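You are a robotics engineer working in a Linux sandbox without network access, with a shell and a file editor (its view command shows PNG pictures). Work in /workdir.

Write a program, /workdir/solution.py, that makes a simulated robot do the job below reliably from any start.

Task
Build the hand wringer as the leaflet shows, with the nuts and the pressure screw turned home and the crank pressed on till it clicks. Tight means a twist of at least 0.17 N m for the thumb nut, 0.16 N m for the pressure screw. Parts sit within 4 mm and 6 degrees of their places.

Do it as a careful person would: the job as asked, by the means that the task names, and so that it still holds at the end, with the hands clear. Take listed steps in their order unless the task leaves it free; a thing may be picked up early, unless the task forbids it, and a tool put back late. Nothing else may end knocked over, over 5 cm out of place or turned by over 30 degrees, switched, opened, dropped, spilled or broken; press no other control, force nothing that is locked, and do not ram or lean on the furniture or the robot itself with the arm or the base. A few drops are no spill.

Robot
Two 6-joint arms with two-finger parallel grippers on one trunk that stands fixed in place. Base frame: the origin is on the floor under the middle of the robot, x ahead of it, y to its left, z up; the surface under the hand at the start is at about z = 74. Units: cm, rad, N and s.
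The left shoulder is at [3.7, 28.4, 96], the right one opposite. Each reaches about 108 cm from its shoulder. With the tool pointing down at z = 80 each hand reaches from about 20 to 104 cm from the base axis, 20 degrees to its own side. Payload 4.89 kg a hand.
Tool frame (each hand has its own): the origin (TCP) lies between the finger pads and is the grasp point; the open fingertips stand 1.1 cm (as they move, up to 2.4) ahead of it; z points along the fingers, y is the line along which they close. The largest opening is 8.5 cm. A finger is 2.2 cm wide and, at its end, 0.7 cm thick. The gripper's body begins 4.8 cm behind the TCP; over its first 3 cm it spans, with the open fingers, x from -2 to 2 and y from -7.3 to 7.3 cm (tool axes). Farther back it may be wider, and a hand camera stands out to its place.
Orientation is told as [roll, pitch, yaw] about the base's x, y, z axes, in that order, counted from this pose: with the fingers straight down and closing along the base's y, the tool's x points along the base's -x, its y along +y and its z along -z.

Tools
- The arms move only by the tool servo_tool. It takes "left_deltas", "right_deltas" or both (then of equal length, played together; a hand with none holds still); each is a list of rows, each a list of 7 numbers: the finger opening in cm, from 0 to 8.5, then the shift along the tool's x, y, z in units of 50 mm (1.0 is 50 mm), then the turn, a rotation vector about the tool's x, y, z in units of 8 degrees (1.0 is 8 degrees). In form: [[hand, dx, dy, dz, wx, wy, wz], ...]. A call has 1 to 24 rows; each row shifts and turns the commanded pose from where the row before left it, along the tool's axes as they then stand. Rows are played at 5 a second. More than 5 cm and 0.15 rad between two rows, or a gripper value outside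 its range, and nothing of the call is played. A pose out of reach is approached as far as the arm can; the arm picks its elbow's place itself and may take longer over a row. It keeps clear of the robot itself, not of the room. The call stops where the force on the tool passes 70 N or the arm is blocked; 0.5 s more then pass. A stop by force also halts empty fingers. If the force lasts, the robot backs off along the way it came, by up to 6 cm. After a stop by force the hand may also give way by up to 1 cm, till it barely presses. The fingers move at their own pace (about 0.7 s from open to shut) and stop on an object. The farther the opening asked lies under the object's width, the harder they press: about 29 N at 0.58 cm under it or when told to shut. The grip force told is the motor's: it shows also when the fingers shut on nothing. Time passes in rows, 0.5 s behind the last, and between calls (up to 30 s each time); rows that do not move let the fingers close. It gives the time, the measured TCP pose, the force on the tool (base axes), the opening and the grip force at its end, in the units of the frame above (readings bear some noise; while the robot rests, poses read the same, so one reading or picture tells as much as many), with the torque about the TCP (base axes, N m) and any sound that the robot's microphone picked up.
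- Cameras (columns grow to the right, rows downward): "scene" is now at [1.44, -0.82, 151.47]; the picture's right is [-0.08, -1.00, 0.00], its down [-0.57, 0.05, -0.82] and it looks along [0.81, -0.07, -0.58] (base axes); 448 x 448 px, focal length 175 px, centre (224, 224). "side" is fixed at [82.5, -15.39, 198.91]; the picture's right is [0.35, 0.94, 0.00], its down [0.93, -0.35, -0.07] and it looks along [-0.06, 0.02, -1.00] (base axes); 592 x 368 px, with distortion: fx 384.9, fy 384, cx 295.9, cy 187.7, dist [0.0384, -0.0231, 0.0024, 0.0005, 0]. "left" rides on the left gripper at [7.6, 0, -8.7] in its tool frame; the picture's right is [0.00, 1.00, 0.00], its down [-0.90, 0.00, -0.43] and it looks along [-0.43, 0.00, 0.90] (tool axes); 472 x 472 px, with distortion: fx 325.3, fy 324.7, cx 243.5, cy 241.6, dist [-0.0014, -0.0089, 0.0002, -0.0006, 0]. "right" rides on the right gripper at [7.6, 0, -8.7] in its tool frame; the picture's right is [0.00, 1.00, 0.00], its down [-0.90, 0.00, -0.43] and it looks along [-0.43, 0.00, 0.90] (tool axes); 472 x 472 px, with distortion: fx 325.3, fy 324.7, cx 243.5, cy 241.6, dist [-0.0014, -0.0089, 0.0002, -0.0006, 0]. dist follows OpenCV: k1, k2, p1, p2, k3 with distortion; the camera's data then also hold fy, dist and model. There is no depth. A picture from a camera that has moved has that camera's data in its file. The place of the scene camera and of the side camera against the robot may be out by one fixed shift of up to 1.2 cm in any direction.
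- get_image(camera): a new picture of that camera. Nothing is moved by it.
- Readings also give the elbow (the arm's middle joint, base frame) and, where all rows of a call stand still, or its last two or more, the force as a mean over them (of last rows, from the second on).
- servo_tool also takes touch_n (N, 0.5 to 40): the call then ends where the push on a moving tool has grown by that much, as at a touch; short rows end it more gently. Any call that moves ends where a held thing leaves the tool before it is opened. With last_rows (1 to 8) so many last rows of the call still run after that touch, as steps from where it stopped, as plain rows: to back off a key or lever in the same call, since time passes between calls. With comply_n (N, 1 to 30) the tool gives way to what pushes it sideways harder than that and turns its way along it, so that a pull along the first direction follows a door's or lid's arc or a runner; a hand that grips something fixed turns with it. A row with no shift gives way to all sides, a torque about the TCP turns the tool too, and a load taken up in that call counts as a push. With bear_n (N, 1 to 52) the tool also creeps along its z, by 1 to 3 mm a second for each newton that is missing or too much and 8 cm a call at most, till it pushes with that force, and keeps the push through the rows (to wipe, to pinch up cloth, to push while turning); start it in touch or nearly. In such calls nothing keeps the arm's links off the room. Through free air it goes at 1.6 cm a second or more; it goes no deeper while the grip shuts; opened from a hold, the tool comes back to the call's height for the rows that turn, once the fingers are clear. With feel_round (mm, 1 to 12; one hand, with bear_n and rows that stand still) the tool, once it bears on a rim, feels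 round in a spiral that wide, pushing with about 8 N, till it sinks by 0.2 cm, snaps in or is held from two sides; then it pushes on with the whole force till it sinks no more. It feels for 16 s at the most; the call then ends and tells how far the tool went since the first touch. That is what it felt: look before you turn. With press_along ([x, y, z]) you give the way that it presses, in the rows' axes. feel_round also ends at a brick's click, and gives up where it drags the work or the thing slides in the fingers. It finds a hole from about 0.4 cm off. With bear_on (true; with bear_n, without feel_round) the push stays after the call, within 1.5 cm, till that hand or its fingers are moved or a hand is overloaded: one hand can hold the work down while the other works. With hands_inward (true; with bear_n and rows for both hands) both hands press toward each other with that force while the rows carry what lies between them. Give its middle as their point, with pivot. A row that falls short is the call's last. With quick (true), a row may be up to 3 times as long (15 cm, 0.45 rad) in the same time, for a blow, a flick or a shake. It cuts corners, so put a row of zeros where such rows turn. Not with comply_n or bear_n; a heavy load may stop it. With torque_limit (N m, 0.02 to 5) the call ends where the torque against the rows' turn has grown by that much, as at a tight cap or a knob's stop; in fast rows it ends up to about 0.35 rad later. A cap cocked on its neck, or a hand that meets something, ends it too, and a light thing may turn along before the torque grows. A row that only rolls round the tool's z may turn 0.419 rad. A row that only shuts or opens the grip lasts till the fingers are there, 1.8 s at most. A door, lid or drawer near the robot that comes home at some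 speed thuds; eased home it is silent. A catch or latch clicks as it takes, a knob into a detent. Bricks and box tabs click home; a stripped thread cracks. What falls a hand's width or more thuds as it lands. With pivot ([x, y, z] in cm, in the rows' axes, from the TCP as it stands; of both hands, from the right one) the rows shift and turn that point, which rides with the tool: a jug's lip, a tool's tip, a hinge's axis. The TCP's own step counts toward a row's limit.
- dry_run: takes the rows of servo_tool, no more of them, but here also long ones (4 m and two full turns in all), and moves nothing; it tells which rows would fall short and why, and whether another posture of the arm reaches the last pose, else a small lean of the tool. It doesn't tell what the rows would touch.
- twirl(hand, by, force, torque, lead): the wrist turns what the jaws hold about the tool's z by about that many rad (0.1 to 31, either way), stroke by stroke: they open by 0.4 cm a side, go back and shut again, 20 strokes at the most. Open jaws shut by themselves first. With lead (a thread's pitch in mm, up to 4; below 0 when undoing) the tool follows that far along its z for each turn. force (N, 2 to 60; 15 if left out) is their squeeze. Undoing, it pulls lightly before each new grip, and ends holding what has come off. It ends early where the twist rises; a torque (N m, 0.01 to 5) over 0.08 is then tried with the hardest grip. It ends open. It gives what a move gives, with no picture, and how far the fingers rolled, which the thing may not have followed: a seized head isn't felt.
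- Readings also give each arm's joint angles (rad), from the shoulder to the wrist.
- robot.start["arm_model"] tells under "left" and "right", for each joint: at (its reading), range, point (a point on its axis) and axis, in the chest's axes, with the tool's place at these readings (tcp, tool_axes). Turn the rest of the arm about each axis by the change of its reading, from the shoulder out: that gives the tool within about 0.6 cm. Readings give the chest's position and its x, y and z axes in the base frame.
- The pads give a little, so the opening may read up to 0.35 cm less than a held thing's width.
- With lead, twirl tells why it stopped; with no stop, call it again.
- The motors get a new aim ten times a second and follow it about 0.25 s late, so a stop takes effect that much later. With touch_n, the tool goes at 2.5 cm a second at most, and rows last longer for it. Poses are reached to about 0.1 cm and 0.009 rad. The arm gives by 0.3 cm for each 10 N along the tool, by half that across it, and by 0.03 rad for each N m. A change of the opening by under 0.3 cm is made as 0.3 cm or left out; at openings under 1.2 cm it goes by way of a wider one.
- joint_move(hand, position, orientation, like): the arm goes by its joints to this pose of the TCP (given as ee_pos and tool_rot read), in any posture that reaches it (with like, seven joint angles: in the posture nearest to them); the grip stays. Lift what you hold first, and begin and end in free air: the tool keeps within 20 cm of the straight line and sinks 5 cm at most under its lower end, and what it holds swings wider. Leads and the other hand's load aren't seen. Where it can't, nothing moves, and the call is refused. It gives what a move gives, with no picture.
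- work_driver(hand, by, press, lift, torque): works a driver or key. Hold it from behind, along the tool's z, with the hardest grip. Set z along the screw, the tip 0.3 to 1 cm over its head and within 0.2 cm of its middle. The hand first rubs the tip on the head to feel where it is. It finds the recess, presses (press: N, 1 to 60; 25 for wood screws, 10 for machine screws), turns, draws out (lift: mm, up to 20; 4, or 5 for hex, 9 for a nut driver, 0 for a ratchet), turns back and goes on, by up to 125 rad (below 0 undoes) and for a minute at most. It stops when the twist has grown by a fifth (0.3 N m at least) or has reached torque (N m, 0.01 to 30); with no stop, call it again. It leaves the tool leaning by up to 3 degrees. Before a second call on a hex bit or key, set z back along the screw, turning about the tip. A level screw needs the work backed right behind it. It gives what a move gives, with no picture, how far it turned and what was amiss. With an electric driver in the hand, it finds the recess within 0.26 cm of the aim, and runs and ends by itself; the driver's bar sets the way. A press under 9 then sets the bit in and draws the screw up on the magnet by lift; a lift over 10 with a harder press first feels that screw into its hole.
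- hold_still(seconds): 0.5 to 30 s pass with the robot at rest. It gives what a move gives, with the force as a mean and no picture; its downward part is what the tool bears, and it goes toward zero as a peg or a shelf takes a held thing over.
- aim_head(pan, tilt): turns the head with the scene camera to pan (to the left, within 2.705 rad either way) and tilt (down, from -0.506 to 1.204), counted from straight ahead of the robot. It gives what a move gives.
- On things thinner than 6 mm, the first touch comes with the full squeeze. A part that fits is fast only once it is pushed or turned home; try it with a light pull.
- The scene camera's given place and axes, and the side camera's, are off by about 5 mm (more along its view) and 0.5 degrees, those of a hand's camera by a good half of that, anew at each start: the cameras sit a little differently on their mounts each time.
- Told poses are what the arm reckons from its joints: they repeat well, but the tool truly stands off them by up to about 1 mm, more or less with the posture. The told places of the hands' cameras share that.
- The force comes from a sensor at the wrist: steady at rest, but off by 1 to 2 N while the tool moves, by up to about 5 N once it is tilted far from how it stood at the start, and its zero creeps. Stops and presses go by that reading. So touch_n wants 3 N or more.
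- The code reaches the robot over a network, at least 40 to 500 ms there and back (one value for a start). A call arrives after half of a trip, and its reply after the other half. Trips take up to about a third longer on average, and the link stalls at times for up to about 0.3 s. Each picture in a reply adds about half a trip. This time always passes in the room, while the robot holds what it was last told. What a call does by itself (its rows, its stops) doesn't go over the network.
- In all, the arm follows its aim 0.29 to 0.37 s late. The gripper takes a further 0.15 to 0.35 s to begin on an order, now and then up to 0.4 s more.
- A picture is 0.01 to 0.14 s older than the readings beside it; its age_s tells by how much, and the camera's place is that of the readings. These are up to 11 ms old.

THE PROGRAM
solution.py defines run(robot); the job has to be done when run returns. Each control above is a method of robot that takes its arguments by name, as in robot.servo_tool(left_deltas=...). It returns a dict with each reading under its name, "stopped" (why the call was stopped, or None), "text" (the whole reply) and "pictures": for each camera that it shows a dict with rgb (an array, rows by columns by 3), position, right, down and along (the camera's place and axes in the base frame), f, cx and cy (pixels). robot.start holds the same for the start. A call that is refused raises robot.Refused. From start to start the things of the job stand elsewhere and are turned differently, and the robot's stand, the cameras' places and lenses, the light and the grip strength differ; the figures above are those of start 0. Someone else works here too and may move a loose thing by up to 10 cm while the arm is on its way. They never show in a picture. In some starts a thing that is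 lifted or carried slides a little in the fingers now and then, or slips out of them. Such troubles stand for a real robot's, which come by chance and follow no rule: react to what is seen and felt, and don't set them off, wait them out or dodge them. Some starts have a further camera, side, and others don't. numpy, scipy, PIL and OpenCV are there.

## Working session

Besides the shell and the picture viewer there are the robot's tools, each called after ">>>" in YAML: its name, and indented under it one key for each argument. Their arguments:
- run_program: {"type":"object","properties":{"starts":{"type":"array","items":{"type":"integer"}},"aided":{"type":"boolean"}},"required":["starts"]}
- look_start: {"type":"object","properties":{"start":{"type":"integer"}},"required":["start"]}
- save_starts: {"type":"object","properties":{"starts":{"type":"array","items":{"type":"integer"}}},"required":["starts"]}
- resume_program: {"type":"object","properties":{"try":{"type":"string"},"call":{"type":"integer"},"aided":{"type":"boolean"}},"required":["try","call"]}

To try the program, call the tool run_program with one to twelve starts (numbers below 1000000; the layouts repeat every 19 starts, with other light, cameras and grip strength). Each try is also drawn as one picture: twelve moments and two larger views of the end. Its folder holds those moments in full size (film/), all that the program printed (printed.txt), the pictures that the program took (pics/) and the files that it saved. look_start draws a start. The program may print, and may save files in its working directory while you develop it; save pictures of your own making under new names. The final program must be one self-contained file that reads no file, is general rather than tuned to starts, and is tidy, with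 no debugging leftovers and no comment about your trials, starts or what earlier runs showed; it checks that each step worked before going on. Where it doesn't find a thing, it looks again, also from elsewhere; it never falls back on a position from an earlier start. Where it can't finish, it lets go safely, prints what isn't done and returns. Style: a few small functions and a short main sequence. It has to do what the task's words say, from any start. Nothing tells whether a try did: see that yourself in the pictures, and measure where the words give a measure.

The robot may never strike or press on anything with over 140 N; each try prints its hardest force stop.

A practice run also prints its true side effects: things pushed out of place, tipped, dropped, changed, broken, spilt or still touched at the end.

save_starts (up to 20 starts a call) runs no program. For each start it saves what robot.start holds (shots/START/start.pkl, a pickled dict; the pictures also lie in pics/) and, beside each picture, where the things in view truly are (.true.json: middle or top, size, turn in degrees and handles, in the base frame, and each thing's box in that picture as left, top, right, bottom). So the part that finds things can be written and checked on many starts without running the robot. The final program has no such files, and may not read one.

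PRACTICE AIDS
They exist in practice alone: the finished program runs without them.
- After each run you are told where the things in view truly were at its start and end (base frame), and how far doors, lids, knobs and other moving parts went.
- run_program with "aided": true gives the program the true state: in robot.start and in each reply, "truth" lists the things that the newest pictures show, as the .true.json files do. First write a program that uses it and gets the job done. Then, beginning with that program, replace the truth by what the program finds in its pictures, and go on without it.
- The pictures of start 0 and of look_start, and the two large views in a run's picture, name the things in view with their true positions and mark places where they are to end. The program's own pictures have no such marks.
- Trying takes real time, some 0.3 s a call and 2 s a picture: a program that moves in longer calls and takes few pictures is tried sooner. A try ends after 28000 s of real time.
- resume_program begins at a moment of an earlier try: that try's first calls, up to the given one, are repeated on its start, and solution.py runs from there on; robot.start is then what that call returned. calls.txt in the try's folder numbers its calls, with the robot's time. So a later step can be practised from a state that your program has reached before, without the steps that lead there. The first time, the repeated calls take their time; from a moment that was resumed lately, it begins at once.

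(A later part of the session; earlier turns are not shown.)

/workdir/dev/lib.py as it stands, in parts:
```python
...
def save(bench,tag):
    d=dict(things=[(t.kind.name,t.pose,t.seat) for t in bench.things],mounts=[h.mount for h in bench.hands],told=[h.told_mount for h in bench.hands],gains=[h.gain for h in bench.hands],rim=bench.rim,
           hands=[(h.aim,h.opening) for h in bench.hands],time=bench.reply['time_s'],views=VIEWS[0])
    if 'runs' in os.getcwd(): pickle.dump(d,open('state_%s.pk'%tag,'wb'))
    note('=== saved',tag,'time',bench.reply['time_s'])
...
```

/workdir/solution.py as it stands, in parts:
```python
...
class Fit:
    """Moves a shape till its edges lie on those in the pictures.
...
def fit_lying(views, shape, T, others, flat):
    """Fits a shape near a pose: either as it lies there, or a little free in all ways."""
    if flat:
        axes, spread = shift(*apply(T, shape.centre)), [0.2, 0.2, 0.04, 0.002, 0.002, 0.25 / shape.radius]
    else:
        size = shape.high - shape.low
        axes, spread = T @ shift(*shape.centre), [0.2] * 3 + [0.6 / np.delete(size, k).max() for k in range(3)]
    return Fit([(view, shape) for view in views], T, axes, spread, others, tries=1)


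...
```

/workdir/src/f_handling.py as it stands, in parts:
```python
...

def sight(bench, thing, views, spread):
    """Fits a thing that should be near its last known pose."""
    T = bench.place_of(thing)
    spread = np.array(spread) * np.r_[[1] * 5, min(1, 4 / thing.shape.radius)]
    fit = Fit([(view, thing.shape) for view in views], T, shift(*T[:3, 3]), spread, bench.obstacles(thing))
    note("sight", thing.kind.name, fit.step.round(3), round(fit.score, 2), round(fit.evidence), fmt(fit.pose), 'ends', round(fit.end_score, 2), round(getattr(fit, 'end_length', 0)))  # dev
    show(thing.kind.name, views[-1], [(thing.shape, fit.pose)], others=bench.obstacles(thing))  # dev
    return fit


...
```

```bash
cd /workdir && ls runs | sed 's/.*start//' | sort -n | uniq | tr '\n' ' '; ls shots | sort -n | tr '\n' ' '; df -h /workdir | tail -1; free -m
```

```text
0 1 2 3 4 5 6 7 8 9 10 11 12 13 14 15 16 17 18 19 20 21 22 23 24 25 26 27 29 30 31 32 33 34 35 36 37 38 39 40 41 42 43 44 45 46 47 48 49 50 51 52 53 54 55 56 57 58 59 60 61 62 63 0 1 2 3 4 5 6 7 8 9 10 11 12 13 14 15 16 17 18 /dev/vda        252G   18G   64G  22% /
               total        used        free      shared  buff/cache   available
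Mem:            3984         370        3625          13         222        3614
Swap:              0           0           0
```

```bash
cd /workdir && cp -r src src_bak_ctx12 && python3 - <<'E'
f='src/f_handling.py'
s=open(f).read().split('\n')
i=[k for k,l in enumerate(s) if l.startswith('def sight(')][0]
s[i+4]=s[i+4].replace('    fit = Fit(','    return Fit(')
del s[i+5:i+8]
open(f,'w').write('\n'.join(s))
E
sed -n 173,183p src/f_handling.py; python3 dev/build.py final; python3 -m pyflakes solution.py 2>/dev/null; awk 'length>120' solution.py | wc -l; cp solution.py dev/final_037.py
```

```text
def sight(bench, thing, views, spread):
    """Fits a thing that should be near its last known pose."""
    T = bench.place_of(thing)
    spread = np.array(spread) * np.r_[[1] * 5, min(1, 4 / thing.shape.radius)]
    return Fit([(view, thing.shape) for view in views], T, shift(*T[:3, 3]), spread, bench.obstacles(thing))


def sight_frame(bench, *views):
    """The frame's pose as these views have it. Where little of it shows, what was known before counts for more."""
2179 lines
0
```

>>> run_program:
  starts: [64,65,66,67,68,69,70,71,72,73]

```text
start 64: the program ran to its end; ended at 2455 s after 886 calls; force stops 0; side effects: none; picture: runs/037_start64/film.png
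truly, at the start (base frame, cm): wringer frame middle [74.3, 2.2, 84.9], turned -88.0 degrees; drip pan middle [56.0, -27.0, 74.9], turned 2.0 degrees; bronze bearing middle [60.3, -7.5, 74.9], turned -86.0 degrees; bronze bearing middle [54.9, -18.3, 74.9], turned 138.0 degrees; middle bearing middle [47.1, -8.4, 75.9], turned -88.0 degrees; middle bearing middle [49.2, 8.5, 75.9], turned -98.0 degrees; top bearing middle [53.8, 2.9, 75.1], turned -80.0 degrees; top bearing middle [48.3, -13.6, 75.1], turned 113.0 degrees; drive roller middle [66.6, 22.2, 76.7], turned 88.0 degrees; top roller middle [65.7, 29.3, 76.7], turned -92.0 degrees; leaf spring middle [67.2, 53.1, 75.6], turned 146.0 degrees; thrust cup middle [49.0, -3.3, 74.7], turned -119.0 degrees; top bridge middle [69.7, 37.6, 75.0], turned -1.0 degrees; feed board middle [61.2, -37.4, 74.5], turned 3.0 degrees; feed board middle [59.2, -50.8, 74.5], turned 174.0 degrees; thumb nut middle [46.2, 20.2, 74.7], turned -100.0 degrees
truly, at the end (base frame, cm): wringer frame middle [67.0, 2.4, 84.9], turned -88.0 degrees; drip pan middle [67.1, 2.4, 76.5], turned 92.0 degrees; bronze bearing middle [67.5, -8.8, 81.9], turned -88.0 degrees; bronze bearing middle [66.6, 13.6, 81.9], turned 92.0 degrees; middle bearing middle [67.5, -8.8, 84.7], turned -88.0 degrees; middle bearing middle [66.6, 13.6, 84.8], turned -88.0 degrees; top bearing middle [67.5, -8.8, 87.8], turned -88.0 degrees; top bearing middle [66.6, 13.6, 87.8], turned 92.0 degrees; drive roller middle [67.0, 1.2, 82.8], turned 2.0 degrees; top roller middle [67.2, 2.4, 86.6], turned -178.0 degrees; leaf spring middle [67.1, 2.3, 90.0], turned 92.0 degrees; thrust cup middle [67.0, 2.3, 91.7], turned -110.0 degrees; top bridge middle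 [66.9, 2.4, 94.2], turned -88.0 degrees; feed board middle [73.1, 2.6, 82.8], turned 92.0 degrees; feed board middle [61.0, 2.2, 82.8], turned -88.0 degrees; thumb nut middle [69.0, 13.7, 95.1], turned -137.0 degrees
Trouble: the top bearing isn't where it was.
The wringer is built.

start 65: the program ran to its end; ended at 2487 s after 851 calls; force stops 0; side effects: none; picture: runs/037_start65/film.png
truly, at the start (base frame, cm): wringer frame middle [71.6, -22.2, 84.9], turned -177.0 degrees; drip pan middle [46.1, -38.8, 74.9], turned 115.0 degrees; bronze bearing middle [49.9, -4.1, 74.9], turned 94.0 degrees; bronze bearing middle [66.5, -4.3, 74.9], turned -119.0 degrees; middle bearing middle [46.3, -24.6, 75.9], turned -127.0 degrees; middle bearing middle [40.4, -10.1, 75.9], turned -163.0 degrees; top bearing middle [52.6, -12.6, 75.1], turned 7.0 degrees; top bearing middle [56.5, -35.6, 75.1], turned 10.0 degrees; drive roller middle [58.9, 2.4, 76.7], turned 91.0 degrees; top roller middle [57.6, 9.5, 76.7], turned -89.0 degrees; leaf spring middle [59.9, 32.6, 75.6], turned -7.0 degrees; thrust cup middle [81.4, -57.4, 74.7], turned 139.0 degrees; top bridge middle [56.9, 18.7, 75.0], turned 6.0 degrees; feed board middle [58.4, -56.3, 74.5], turned 180.0 degrees; feed board middle [69.8, -68.1, 74.5], turned -159.0 degrees; thumb nut middle [47.6, -10.7, 74.7], turned -12.0 degrees
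truly, at the end (base frame, cm): wringer frame middle [71.6, -22.2, 84.9], turned -177.0 degrees; drip pan middle [71.7, -22.1, 76.5], turned -177.0 degrees; bronze bearing middle [82.8, -21.5, 81.9], turned -177.0 degrees; bronze bearing middle [60.4, -22.8, 81.9], turned -177.0 degrees; middle bearing middle [60.4, -22.8, 84.7], turned 3.0 degrees; middle bearing middle [82.8, -21.5, 84.8], turned -177.0 degrees; top bearing middle [60.4, -22.8, 87.8], turned 3.0 degrees; top bearing middle [82.8, -21.5, 87.9], turned -177.0 degrees; drive roller middle [70.5, -22.2, 82.8], turned -87.0 degrees; top roller middle [71.6, -22.0, 86.7], turned -86.0 degrees; leaf spring middle [71.7, -22.1, 90.0], turned 3.0 degrees; thrust cup middle [71.6, -22.1, 91.7], turned 171.0 degrees; top bridge middle [71.6, -22.1, 94.2], turned 4.0 degrees; feed board middle [71.9, -28.2, 82.8], turned -177.0 degrees; feed board middle [71.2, -16.1, 82.8], turned -177.0 degrees; thumb nut middle [60.6, -25.2, 95.1], turned -52.0 degrees
Trouble: the drip pan isn't where it was.
The wringer is built.

start 66: the program ran to its end; ended at 2331 s after 818 calls; force stops 0; side effects: none; picture: runs/037_start66/film.png
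truly, at the start (base frame, cm): wringer frame middle [68.9, 1.5, 84.9], turned -88.0 degrees; drip pan middle [53.3, -24.6, 74.9], turned -170.0 degrees; bronze bearing middle [45.4, 30.1, 74.9], turned 82.0 degrees; bronze bearing middle [50.2, -2.9, 74.9], turned -101.0 degrees; middle bearing middle [54.3, -16.2, 75.9], turned 14.0 degrees; middle bearing middle [56.1, 12.0, 75.9], turned 167.0 degrees; top bearing middle [47.2, 4.6, 75.1], turned -51.0 degrees; top bearing middle [78.2, -19.1, 75.1], turned 21.0 degrees; drive roller middle [64.2, 22.9, 76.7], turned 94.0 degrees; top roller middle [62.6, 29.9, 76.7], turned -86.0 degrees; leaf spring middle [56.7, 55.4, 75.6], turned -146.0 degrees; thrust cup middle [57.2, 4.8, 74.7], turned -15.0 degrees; top bridge middle [63.8, 38.6, 75.0], turned 0.0 degrees; feed board middle [62.8, -35.5, 74.5], turned 0.0 degrees; feed board middle [74.9, -46.2, 74.5], turned -19.0 degrees; thumb nut middle [52.4, -8.6, 74.7], turned 0.0 degrees
truly, at the end (base frame, cm): wringer frame middle [67.5, 3.1, 84.9], turned -89.0 degrees; drip pan middle [67.6, 3.0, 76.5], turned -89.0 degrees; bronze bearing middle [67.4, 14.3, 81.9], turned 91.0 degrees; bronze bearing middle [67.7, -8.1, 81.9], turned -89.0 degrees; middle bearing middle [67.7, -8.1, 84.7], turned 91.0 degrees; middle bearing middle [67.4, 14.3, 84.7], turned 91.0 degrees; top bearing middle [67.4, 14.3, 87.8], turned -89.0 degrees; top bearing middle [67.7, -8.1, 87.7], turned -89.0 degrees; drive roller middle [67.6, 1.9, 82.8], turned 1.0 degrees; top roller middle [67.7, 3.2, 86.6], turned -180.0 degrees; leaf spring middle [67.5, 2.9, 90.0], turned 90.0 degrees; thrust cup middle [67.4, 3.0, 91.7], turned -24.0 degrees; top bridge middle [67.4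, 3.0, 94.2], turned -89.0 degrees; feed board middle [73.6, 3.1, 82.8], turned 91.0 degrees; feed board middle [61.5, 3.0, 82.8], turned 91.0 degrees; thumb nut middle [70.1, -8.1, 95.1], turned -8.0 degrees
The wringer is built.

start 67: the program ran to its end; ended at 2541 s after 969 calls; force stops 0; side effects: none; picture: runs/037_start67/film.png
truly, at the start (base frame, cm): wringer frame middle [88.6, -5.7, 84.9], turned -90.0 degrees; drip pan middle [69.7, -37.5, 74.9], turned -4.0 degrees; bronze bearing middle [75.1, 1.5, 74.9], turned -50.0 degrees; bronze bearing middle [77.0, -27.2, 74.9], turned -114.0 degrees; middle bearing middle [69.6, -30.0, 75.9], turned 43.0 degrees; middle bearing middle [63.1, 6.0, 75.9], turned -106.0 degrees; top bearing middle [65.8, -9.9, 75.1], turned -77.0 degrees; top bearing middle [62.7, -26.7, 75.1], turned 66.0 degrees; drive roller middle [81.0, 12.8, 76.7], turned 90.0 degrees; top roller middle [79.8, 19.9, 76.7], turned -90.0 degrees; leaf spring middle [82.5, 41.4, 75.6], turned -2.0 degrees; thrust cup middle [69.1, -5.2, 74.7], turned -82.0 degrees; top bridge middle [72.1, 31.6, 75.0], turned 1.0 degrees; feed board middle [77.8, -45.5, 74.5], turned 0.0 degrees; feed board middle [81.2, -56.3, 74.5], turned -1.0 degrees; thumb nut middle [76.2, -6.9, 74.7], turned 164.0 degrees
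truly, at the end (base frame, cm): wringer frame middle [71.6, -9.7, 84.9], turned -90.0 degrees; drip pan middle [71.7, -9.7, 76.5], turned -90.0 degrees; bronze bearing middle [71.6, 1.5, 81.9], turned -90.0 degrees; bronze bearing middle [71.6, -20.9, 81.9], turned -90.0 degrees; middle bearing middle [71.6, -20.9, 84.7], turned 90.0 degrees; middle bearing middle [71.6, 1.5, 84.7], turned -90.0 degrees; top bearing middle [71.6, -20.9, 87.8], turned -90.0 degrees; top bearing middle [71.6, 1.5, 87.8], turned 90.0 degrees; drive roller middle [71.6, -10.8, 82.8], turned 0.0 degrees; top roller middle [71.8, -9.6, 86.6], turned 0.0 degrees; leaf spring middle [71.7, -9.8, 90.0], turned -89.0 degrees; thrust cup middle [71.6, -9.8, 91.7], turned -62.0 degrees; top bridge middle [71.5, -9.6, 94.2], turned -90.0 degrees; feed board middle [77.7, -9.6, 82.8], turned 90.0 degrees; feed board middle [65.5, -9.7, 82.8], turned 90.0 degrees; thumb nut middle [74.0, 1.5, 95.1], turned 129.0 degrees
Trouble: the top bearing isn't where it was.
The wringer is built.

start 68: the program ran to its end; ended at 2255 s after 855 calls; force stops 0; side effects: none; picture: runs/037_start68/film.png
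truly, at the start (base frame, cm): wringer frame middle [71.2, -12.6, 84.9], turned -89.0 degrees; drip pan middle [57.7, -47.3, 74.9], turned -170.0 degrees; bronze bearing middle [56.5, -16.7, 74.9], turned -177.0 degrees; bronze bearing middle [57.5, -8.1, 74.9], turned 90.0 degrees; middle bearing middle [58.6, -24.5, 75.9], turned -123.0 degrees; middle bearing middle [51.7, -15.1, 75.9], turned -5.0 degrees; top bearing middle [45.6, -12.5, 75.1], turned -68.0 degrees; top bearing middle [48.2, -25.0, 75.1], turned -170.0 degrees; drive roller middle [64.3, 6.3, 76.7], turned 88.0 degrees; top roller middle [63.3, 13.4, 76.7], turned -92.0 degrees; leaf spring middle [63.9, 41.4, 75.6], turned 25.0 degrees; thrust cup middle [56.7, -35.9, 74.7], turned -141.0 degrees; top bridge middle [64.3, 21.8, 75.0], turned 1.0 degrees; feed board middle [69.5, -68.7, 74.5], turned 16.0 degrees; feed board middle [59.8, -56.5, 74.5], turned 180.0 degrees; thumb nut middle [46.2, -3.1, 74.7], turned -159.0 degrees
truly, at the end (base frame, cm): wringer frame middle [71.2, -12.6, 84.9], turned -89.0 degrees; drip pan middle [71.2, -12.7, 76.5], turned -89.0 degrees; bronze bearing middle [71.1, -1.4, 81.9], turned -89.0 degrees; bronze bearing middle [71.4, -23.8, 81.9], turned 91.0 degrees; middle bearing middle [71.4, -23.8, 84.8], turned -89.0 degrees; middle bearing middle [71.1, -1.4, 84.7], turned 91.0 degrees; top bearing middle [71.1, -1.4, 87.8], turned -89.0 degrees; top bearing middle [71.4, -23.8, 87.8], turned -89.0 degrees; drive roller middle [71.3, -13.7, 82.8], turned 1.0 degrees; top roller middle [71.4, -12.6, 86.6], turned 0.0 degrees; leaf spring middle [71.3, -12.5, 90.0], turned -89.0 degrees; thrust cup middle [71.2, -12.6, 91.7], turned -129.0 degrees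; top bridge middle [71.2, -12.7, 94.2], turned 91.0 degrees; feed board middle [65.2, -12.7, 82.8], turned 91.0 degrees; feed board middle [77.3, -12.5, 82.8], turned -89.0 degrees; thumb nut middle [68.7, -1.4, 95.1], turned -162.0 degrees
Trouble: the top bearing isn't where it was.
The wringer is built.

start 69: the program ran to its end; ended at 2395 s after 898 calls; force stops 0; side effects: none; picture: runs/037_start69/film.png
truly, at the start (base frame, cm): wringer frame middle [83.4, -17.9, 84.9], turned -93.0 degrees; drip pan middle [64.6, -48.0, 74.9], turned -1.0 degrees; bronze bearing middle [67.9, -14.6, 74.9], turned 52.0 degrees; bronze bearing middle [66.9, -32.5, 74.9], turned -79.0 degrees; middle bearing middle [67.8, -38.8, 75.9], turned 137.0 degrees; middle bearing middle [60.1, -4.6, 75.9], turned -101.0 degrees; top bearing middle [60.8, -18.5, 75.1], turned -126.0 degrees; top bearing middle [59.5, -34.2, 75.1], turned 29.0 degrees; drive roller middle [73.2, 2.4, 76.7], turned 96.0 degrees; top roller middle [71.2, 9.3, 76.7], turned -84.0 degrees; leaf spring middle [80.3, 32.3, 75.6], turned -167.0 degrees; thrust cup middle [78.8, -49.1, 74.7], turned 24.0 degrees; top bridge middle [70.5, 21.4, 75.0], turned 5.0 degrees; feed board middle [75.6, -55.3, 74.5], turned 0.0 degrees; feed board middle [80.6, -67.2, 74.5], turned -18.0 degrees; thumb nut middle [54.6, -14.3, 74.7], turned 104.0 degrees
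truly, at the end (base frame, cm): wringer frame middle [76.3, -23.5, 84.9], turned -92.0 degrees; drip pan middle [76.4, -23.4, 76.5], turned 88.0 degrees; bronze bearing middle [76.7, -12.3, 81.9], turned 88.0 degrees; bronze bearing middle [76.0, -34.7, 81.9], turned -92.0 degrees; middle bearing middle [76.0, -34.7, 84.7], turned 88.0 degrees; middle bearing middle [76.7, -12.3, 84.7], turned -92.0 degrees; top bearing middle [76.7, -12.3, 87.8], turned -92.0 degrees; top bearing middle [76.0, -34.7, 87.8], turned 88.0 degrees; drive roller middle [76.3, -24.6, 82.8], turned -2.0 degrees; top roller middle [76.4, -23.7, 86.6], turned -1.0 degrees; leaf spring middle [76.3, -23.4, 90.0], turned -92.0 degrees; thrust cup middle [76.2, -23.3, 91.7], turned 49.0 degrees; top bridge middle [76.2, -23.4, 94.2], turned 88.0 degrees; feed board middle [82.4, -23.8, 82.8], turned -92.0 degrees; feed board middle [70.3, -23.4, 82.8], turned 88.0 degrees; thumb nut middle [79.1, -12.4, 95.1], turned 77.0 degrees
The wringer is built.

start 70: the program ran to its end; ended at 2296 s after 872 calls; force stops 0; side effects: none; picture: runs/037_start70/film.png
truly, at the start (base frame, cm): wringer frame middle [77.9, -17.5, 84.9], turned -89.0 degrees; drip pan middle [59.1, -48.8, 74.9], turned -3.0 degrees; bronze bearing middle [56.5, -11.4, 74.9], turned 165.0 degrees; bronze bearing middle [54.5, -19.9, 74.9], turned -118.0 degrees; middle bearing middle [50.2, -28.3, 75.9], turned -17.0 degrees; middle bearing middle [65.1, -23.5, 75.9], turned 140.0 degrees; top bearing middle [65.1, -16.5, 75.1], turned 93.0 degrees; top bearing middle [56.0, -28.2, 75.1], turned -170.0 degrees; drive roller middle [72.0, 2.4, 76.7], turned 88.0 degrees; top roller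 middle [71.1, 9.6, 76.7], turned -92.0 degrees; leaf spring middle [72.8, 35.9, 75.6], turned 146.0 degrees; thrust cup middle [72.6, -46.3, 74.7], turned 60.0 degrees; top bridge middle [70.6, 18.9, 75.0], turned -180.0 degrees; feed board middle [86.5, -54.9, 74.5], turned 1.0 degrees; feed board middle [60.5, -66.9, 74.5], turned 109.0 degrees; thumb nut middle [62.4, -11.0, 74.7], turned -30.0 degrees
truly, at the end (base frame, cm): wringer frame middle [74.7, -19.1, 84.9], turned -88.0 degrees; drip pan middle [74.7, -19.1, 76.5], turned 92.0 degrees; bronze bearing middle [74.9, -30.3, 81.9], turned 92.0 degrees; bronze bearing middle [74.4, -7.9, 81.9], turned -89.0 degrees; middle bearing middle [74.4, -7.9, 84.7], turned -88.0 degrees; middle bearing middle [74.9, -30.3, 84.7], turned 91.0 degrees; top bearing middle [75.0, -30.3, 87.7], turned 92.0 degrees; top bearing middle [74.4, -7.9, 87.8], turned -89.0 degrees; drive roller middle [74.7, -20.2, 82.8], turned 2.0 degrees; top roller middle [74.6, -19.2, 86.6], turned 2.0 degrees; leaf spring middle [74.6, -19.2, 90.0], turned 92.0 degrees; thrust cup middle [74.5, -19.2, 91.7], turned 81.0 degrees; top bridge middle [74.6, -19.0, 94.2], turned -88.0 degrees; feed board middle [80.7, -19.0, 82.8], turned 92.0 degrees; feed board middle [68.6, -19.3, 82.8], turned -89.0 degrees; thumb nut middle [77.4, -30.2, 95.1], turned -120.0 degrees
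Trouble: the bronze bearing isn't where it was.
Trouble: the thumb nut slipped out of the fingers.
The wringer is built.

start 71: the program ran to its end; ended at 2963 s after 1148 calls; force stops 0; side effects: none; picture: runs/037_start71/film.png
truly, at the start (base frame, cm): wringer frame middle [86.8, -6.8, 84.9], turned -85.0 degrees; drip pan middle [70.5, -38.9, 74.9], turned 7.0 degrees; bronze bearing middle [73.7, 5.6, 74.9], turned -88.0 degrees; bronze bearing middle [69.7, -29.2, 74.9], turned -135.0 degrees; middle bearing middle [62.8, -31.1, 75.9], turned 116.0 degrees; middle bearing middle [64.8, -3.4, 75.9], turned -75.0 degrees; top bearing middle [73.5, -1.9, 75.1], turned -67.0 degrees; top bearing middle [68.6, -14.4, 75.1], turned -154.0 degrees; drive roller middle [80.1, 12.0, 76.7], turned 90.0 degrees; top roller middle [78.8, 19.1, 76.7], turned -90.0 degrees; leaf spring middle [76.3, 38.3, 75.6], turned -13.0 degrees; thrust cup middle [70.5, -8.3, 74.7], turned 164.0 degrees; top bridge middle [76.2, 27.9, 75.0], turned 0.0 degrees; feed board middle [76.6, -47.0, 74.5], turned 3.0 degrees; feed board middle [92.6, -62.8, 74.5], turned 139.0 degrees; thumb nut middle [62.6, -10.6, 74.7], turned 168.0 degrees
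truly, at the end (base frame, cm): wringer frame middle [71.8, -12.6, 84.9], turned -85.0 degrees; drip pan middle [71.9, -12.5, 76.5], turned -85.0 degrees; bronze bearing middle [70.8, -1.4, 81.9], turned -85.0 degrees; bronze bearing middle [72.8, -23.7, 81.9], turned 95.0 degrees; middle bearing middle [70.8, -1.4, 84.8], turned 95.0 degrees; middle bearing middle [72.8, -23.7, 84.7], turned -85.0 degrees; top bearing middle [72.8, -23.7, 87.7], turned -85.0 degrees; top bearing middle [70.8, -1.4, 87.8], turned -85.0 degrees; drive roller middle [71.9, -13.7, 82.8], turned 5.0 degrees; top roller middle [71.9, -12.6, 86.6], turned 5.0 degrees; leaf spring middle [71.8, -12.7, 90.0], turned -85.0 degrees; thrust cup middle [71.8, -12.8, 91.7], turned -171.0 degrees; top bridge middle [71.7, -12.6, 94.2], turned -85.0 degrees; feed board middle [77.8, -12.1, 82.8], turned 95.0 degrees; feed board middle [65.7, -13.1, 82.8], turned -85.0 degrees; thumb nut middle [68.4, -1.6, 95.1], turned -178.0 degrees
Trouble: the top bearing slipped out of the fingers.
Trouble: the thumb nut slipped out of the fingers.
Trouble: the feed board slipped out of the fingers.
The wringer is built.

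start 72: the program ran to its end; ended at 2413 s after 937 calls; force stops 0; side effects: none; picture: runs/037_start72/film.png
truly, at the start (base frame, cm): wringer frame middle [84.4, -14.7, 84.9], turned -93.0 degrees; drip pan middle [64.1, -44.2, 74.9], turned 162.0 degrees; bronze bearing middle [57.7, 2.5, 74.9], turned -86.0 degrees; bronze bearing middle [58.0, -25.7, 74.9], turned 30.0 degrees; middle bearing middle [68.9, -10.2, 75.9], turned -116.0 degrees; middle bearing middle [60.5, -33.0, 75.9], turned -15.0 degrees; top bearing middle [56.4, 10.8, 75.1], turned 72.0 degrees; top bearing middle [70.2, -35.0, 75.1], turned 96.0 degrees; drive roller middle [78.3, 6.4, 76.7], turned 93.0 degrees; top roller middle [76.7, 13.4, 76.7], turned -87.0 degrees; leaf spring middle [74.6, 34.6, 75.6], turned 167.0 degrees; thrust cup middle [57.9, -10.8, 74.7], turned 121.0 degrees; top bridge middle [73.7, 22.7, 75.0], turned -4.0 degrees; feed board middle [105.4, -41.3, 74.5], turned 110.0 degrees; feed board middle [69.8, -54.7, 74.5], turned 3.0 degrees; thumb nut middle [67.4, -2.7, 74.7], turned 72.0 degrees
truly, at the end (base frame, cm): wringer frame middle [73.2, -12.6, 84.9], turned -93.0 degrees; drip pan middle [73.3, -12.7, 76.5], turned -93.0 degrees; bronze bearing middle [73.8, -1.4, 81.9], turned -93.0 degrees; bronze bearing middle [72.6, -23.8, 81.9], turned 87.0 degrees; middle bearing middle [72.6, -23.8, 84.7], turned -93.0 degrees; middle bearing middle [73.8, -1.5, 84.7], turned -93.0 degrees; top bearing middle [73.8, -1.5, 87.7], turned 87.0 degrees; top bearing middle [72.6, -23.8, 87.8], turned 87.0 degrees; drive roller middle [73.1, -13.8, 82.8], turned -3.0 degrees; top roller middle [73.3, -12.8, 86.6], turned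 -3.0 degrees; leaf spring middle [73.2, -12.7, 90.0], turned -92.0 degrees; thrust cup middle [73.3, -12.7, 91.7], turned 110.0 degrees; top bridge middle [73.2, -12.7, 94.2], turned 87.0 degrees; feed board middle [67.2, -12.3, 82.8], turned -93.0 degrees; feed board middle [79.3, -13.0, 82.8], turned 87.0 degrees; thumb nut middle [71.4, -1.3, 95.1], turned 54.0 degrees
Trouble: the feed board slipped out of the fingers.
The wringer is built.

start 73: the program ran to its end; ended at 2709 s after 966 calls; force stops 0; side effects: none; picture: runs/037_start73/film.png
truly, at the start (base frame, cm): wringer frame middle [80.0, -13.7, 84.9], turned -90.0 degrees; drip pan middle [60.2, -40.2, 74.9], turned 6.0 degrees; bronze bearing middle [61.6, -0.9, 74.9], turned 171.0 degrees; bronze bearing middle [61.7, -30.7, 74.9], turned -18.0 degrees; middle bearing middle [56.3, -8.9, 75.9], turned 87.0 degrees; middle bearing middle [54.7, -0.2, 75.9], turned 174.0 degrees; top bearing middle [66.0, -11.4, 75.1], turned 79.0 degrees; top bearing middle [56.8, -57.9, 75.1], turned 155.0 degrees; drive roller middle [72.0, 7.1, 76.7], turned 94.0 degrees; top roller middle [70.3, 14.1, 76.7], turned -86.0 degrees; leaf spring middle [74.6, 34.3, 75.6], turned -12.0 degrees; thrust cup middle [75.5, -43.1, 74.7], turned -92.0 degrees; top bridge middle [67.8, 23.2, 75.0], turned 0.0 degrees; feed board middle [66.3, -50.1, 74.5], turned 1.0 degrees; feed board middle [71.8, -70.0, 74.5], turned 154.0 degrees; thumb nut middle [59.5, -16.6, 74.7], turned 36.0 degrees
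truly, at the end (base frame, cm): wringer frame middle [72.9, -13.8, 84.9], turned -90.0 degrees; drip pan middle [73.0, -13.9, 76.5], turned 90.0 degrees; bronze bearing middle [72.8, -2.6, 81.9], turned 90.0 degrees; bronze bearing middle [72.9, -25.0, 81.9], turned -90.0 degrees; middle bearing middle [72.9, -25.0, 84.7], turned 90.0 degrees; middle bearing middle [72.8, -2.6, 84.8], turned 90.0 degrees; top bearing middle [72.9, -25.0, 87.7], turned 90.0 degrees; top bearing middle [72.8, -2.6, 87.8], turned -90.0 degrees; drive roller middle [72.8, -15.0, 82.8], turned 0.0 degrees; top roller middle [72.8, -13.9, 86.6], turned 1.0 degrees; leaf spring middle [72.8, -14.0, 90.0], turned -90.0 degrees; thrust cup middle [72.8, -13.9, 91.7], turned -82.0 degrees; top bridge middle [72.8, -13.8, 94.2], turned 90.0 degrees; feed board middle [78.9, -13.8, 82.8], turned 90.0 degrees; feed board middle [66.8, -13.9, 82.8], turned -90.0 degrees; thumb nut middle [70.5, -25.1, 95.1], turned 44.0 degrees
Trouble: the thumb nut slipped out of the fingers.
Trouble: the thumb nut slipped out of the fingers.
Trouble: the thumb nut slipped out of the fingers.
Trouble: the thumb nut slipped out of the fingers.
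The wringer is built.
```

```bash
cd /workdir && cmp solution.py dev/final_037.py && ls runs/037_start64 runs/037_start64/film && tail -5 runs/037_start64/calls.txt && python3 -c "
from PIL import Image
print(Image.open('runs/037_start64/film.png').size)"
```

```text
runs/037_start64:
calls.txt
film
film.png
pics
printed.txt
solution.py

runs/037_start64/film:
00_0s.png
01_46s.png
02_96s.png
03_190s.png
04_296s.png
05_459s.png
06_743s.png
07_922s.png
08_1138s.png
09_1558s.png
10_2000s.png
11_2455s.png
882 2444.0 s servo_tool
883 2446.5 s servo_tool
884 2448.4 s servo_tool
885 2450.4 s servo_tool
886 2454.7 s servo_tool
(1280, 1000)
```

View /workdir/runs/037_start64/film.png

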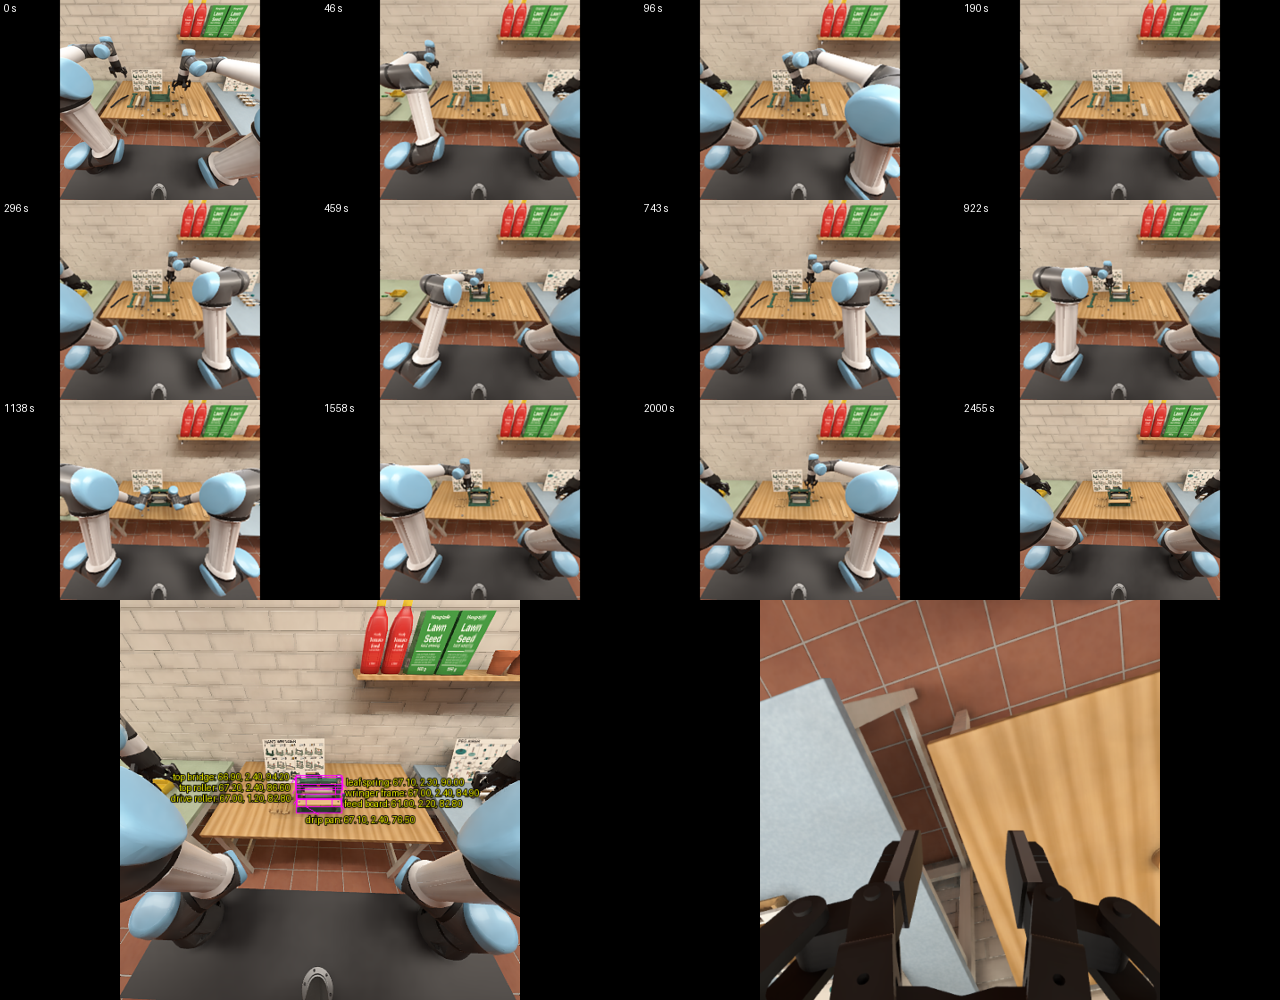

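```bash
cd /workdir; ls runs/037_start64/pics | tail -20; ls runs/037_start64/pics | wc -l; cat runs/037_start73/printed.txt; python3 -c "
from PIL import Image
print(Image.open('runs/037_start64/film/11_2455s.png').size)"
```

```text
892_right.json
892_right.png
899_right.json
899_right.png
904_right.json
904_right.png
907_right.json
907_right.png
915_right.json
915_right.png
922_right.json
922_right.png
926_right.json
926_right.png
929_right.json
929_right.png
936_right.json
936_right.png
949_right.json
949_right.png
286
Trouble: the thumb nut slipped out of the fingers.
Trouble: the thumb nut slipped out of the fingers.
Trouble: the thumb nut slipped out of the fingers.
Trouble: the thumb nut slipped out of the fingers.
The wringer is built.
(640, 400)
```

```bash
cd /workdir && cat > dev/tmp/ends.py <<'E'
import sys, glob, os
from PIL import Image, ImageDraw
out, picks, runs = sys.argv[1], [int(k) for k in sys.argv[2].split(',')], sys.argv[3:]
S=400
W=Image.new('RGB',(S*len(picks),S*len(runs)))
for r,run in enumerate(runs):
    f=sorted(glob.glob(f'runs/{run}/pics/*.png'),key=lambda p:int(os.path.basename(p).split('_')[0]))
    for c,k in enumerate(picks):
        im=Image.open(f[k]).convert('RGB').rotate(180).resize((S,S),Image.LANCZOS)
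        ImageDraw.Draw(im).text((4,4),f'{run} {os.path.basename(f[k])}',fill=(255,0,255))
        W.paste(im,(c*S,r*S))
W.save(out)
E
python3 dev/tmp/ends.py dev/tmp/e1.png -11,-8,-5,-1 037_start64 037_start65 037_start66
```

```text
(no output)
```

View /workdir/dev/tmp/e1.png

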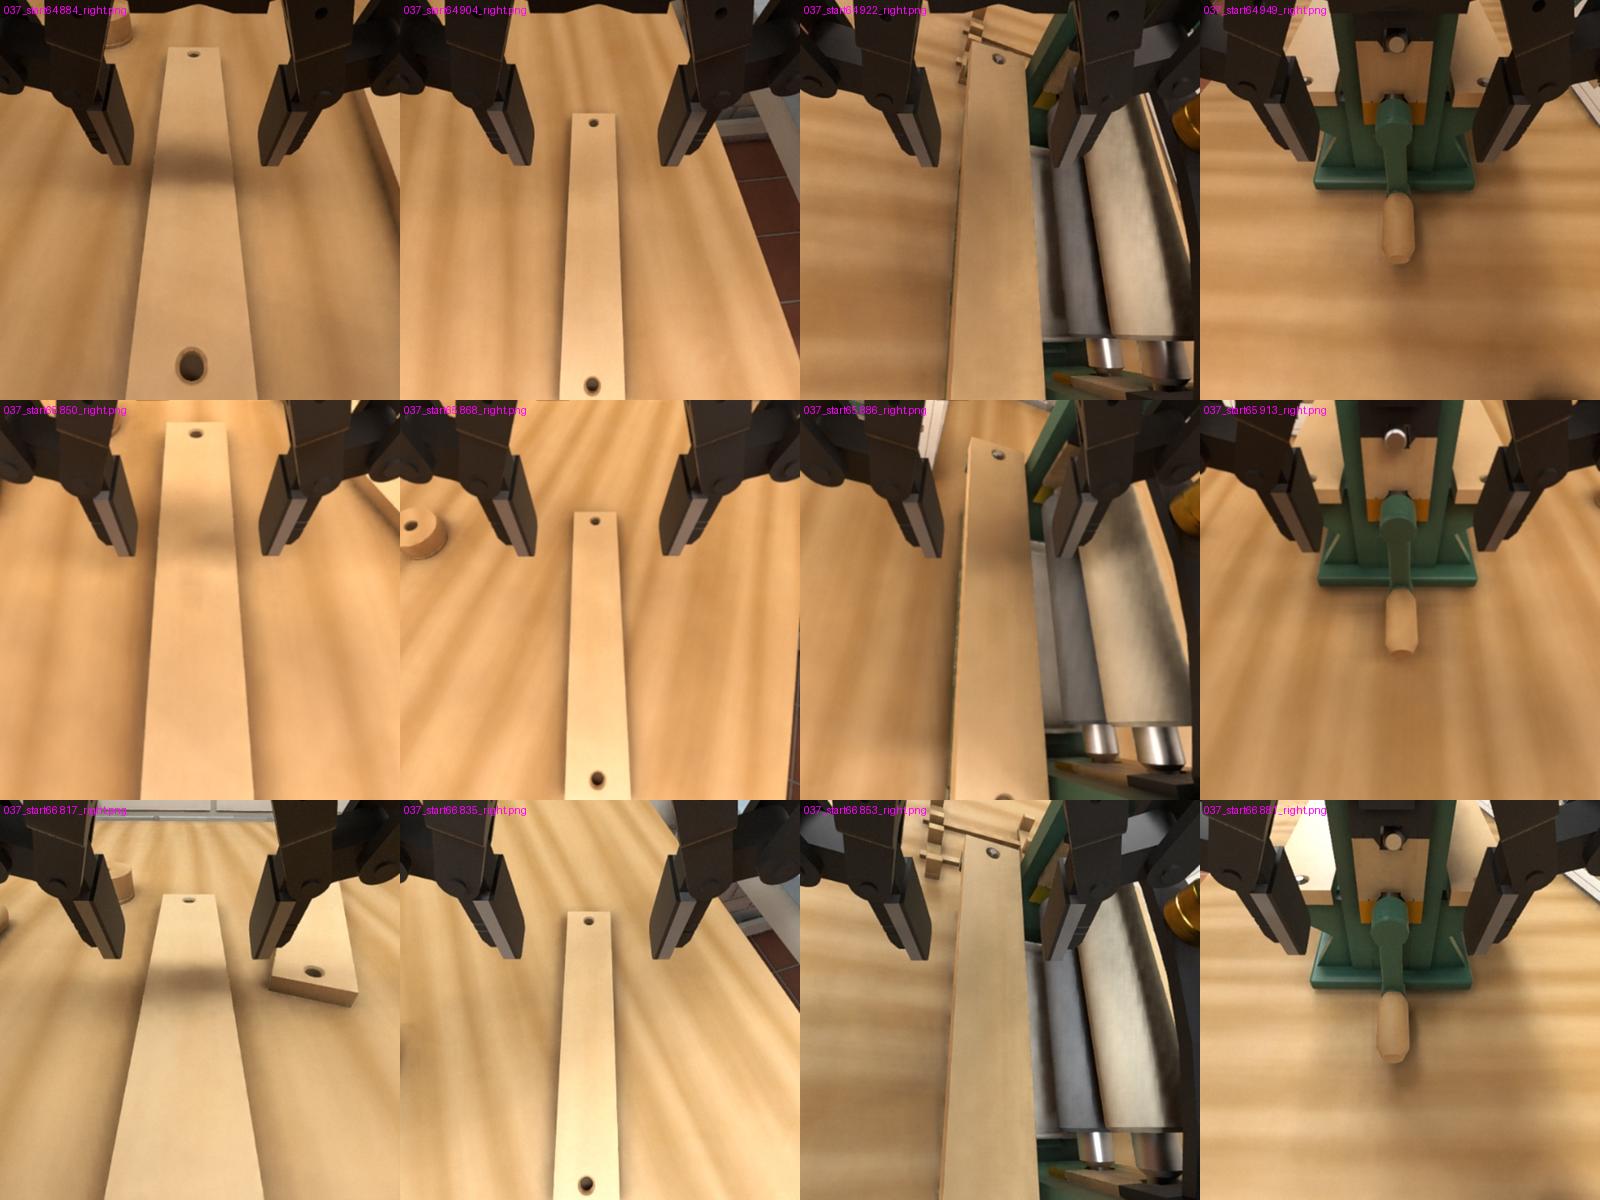

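```bash
cd /workdir && cat runs/037_start64/pics/949_right.json; echo; grep -n "twirl" runs/037_start64/calls.txt | head -40; awk '{print $4}' runs/037_start64/calls.txt | sort | uniq -c; head -12 runs/037_start64/calls.txt; ls runs/037_start64/pics | head -12; grep -c . runs/037_start64/calls.txt
```

```text
{"position": [68.35, -26.15, 93.53], "right": [-0.9991, -0.042, 0.002], "down": [-0.0324, 0.8008, 0.5982], "along": [-0.0267, 0.5975, -0.8014], "f": 325.3, "cx": 243.5, "cy": 241.6, "fy": 324.7, "dist": [-0.0014, -0.0089, 0.0002, -0.0006, 0], "model": "radial", "age_s": 0.035}
610:610 1257.6 s twirl
612:612 1322.1 s twirl
614:614 1359.1 s twirl
634:634 1458.6 s twirl
636:636 1522.3 s twirl
638:638 1558.4 s twirl
657:657 1655.0 s twirl
659:659 1718.5 s twirl
661:661 1755.0 s twirl
697:697 1899.5 s twirl
699:699 1963.5 s twirl
701:701 1999.0 s twirl
    139 get_image
    139 hold_still
    596 servo_tool
     12 twirl
1 1.6 s servo_tool
2 4.4 s servo_tool
3 6.7 s servo_tool
4 8.0 s hold_still
5 8.2 s get_image
6 10.3 s servo_tool
7 11.5 s hold_still
8 11.8 s get_image
9 13.8 s servo_tool
10 15.1 s hold_still
11 15.4 s get_image
12 16.9 s servo_tool
000_left.json
000_left.png
000_right.json
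000_right.png
000_scene.json
000_scene.png
000_side.json
000_side.png
006_left.json
006_left.png
009_left.json
009_left.png
886
```

```bash
cd /workdir && cat > dev/tmp/ends2.py <<'E'
import sys, glob, os, json
import numpy as np
from PIL import Image, ImageDraw
out, runs = sys.argv[1], sys.argv[2:]
S=300
W=Image.new('RGB',(S*6,S*len(runs)))
for r,run in enumerate(runs):
    f=sorted((p for p in glob.glob(f'runs/{run}/pics/*.png') if not os.path.basename(p).startswith('000')),key=lambda p:int(os.path.basename(p).split('_')[0]))
    calls=[l.split() for l in open(f'runs/{run}/calls.txt')]
    k=0; after=[]; tw=0; cn=[]; counts=[]
    for c in calls:
        if c[3]=='twirl': tw+=1
        if c[3]=='get_image':
            if tw: after.append(k); counts.append(tw); tw=0
            cn.append(int(c[0])); k+=1
    assert k==len(f),(k,len(f))
    gaps=[(cn[j]-cn[j-1],j) for j in range(after[-1]+1,k)]
    screw=max(gaps)[1]
    print(run,'twirl groups',counts,'screw calls',max(gaps)[0])
    for c,j in enumerate(after[-4:]+[screw,k-1]):
        im=Image.open(f[j]).convert('RGB').rotate(180).crop((50,20,410,380)).resize((S,S),Image.LANCZOS)
        ImageDraw.Draw(im).text((4,4),f'{run[4:]} {os.path.basename(f[j])}',fill=(255,0,255))
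        W.paste(im,(c*S,r*S))
W.save(out)
E
python3 dev/tmp/ends2.py dev/tmp/e1.png 037_start6{4,5,6,7,8}; python3 dev/tmp/ends2.py dev/tmp/e2.png 037_start69 037_start7{0,1,2,3}
```

```text
037_start64 twirl groups [3, 3, 3, 3] screw calls 66
037_start65 twirl groups [3, 3, 3, 3] screw calls 68
037_start66 twirl groups [3, 3, 3, 3] screw calls 66
037_start67 twirl groups [3, 3, 3, 3] screw calls 61
037_start68 twirl groups [3, 3, 3, 3] screw calls 69
037_start69 twirl groups [3, 3, 3, 3] screw calls 66
037_start70 twirl groups [3, 3, 3, 3] screw calls 66
037_start71 twirl groups [3, 3, 3, 3] screw calls 67
037_start72 twirl groups [3, 3, 3, 3] screw calls 66
037_start73 twirl groups [3, 3, 3, 3] screw calls 61
```

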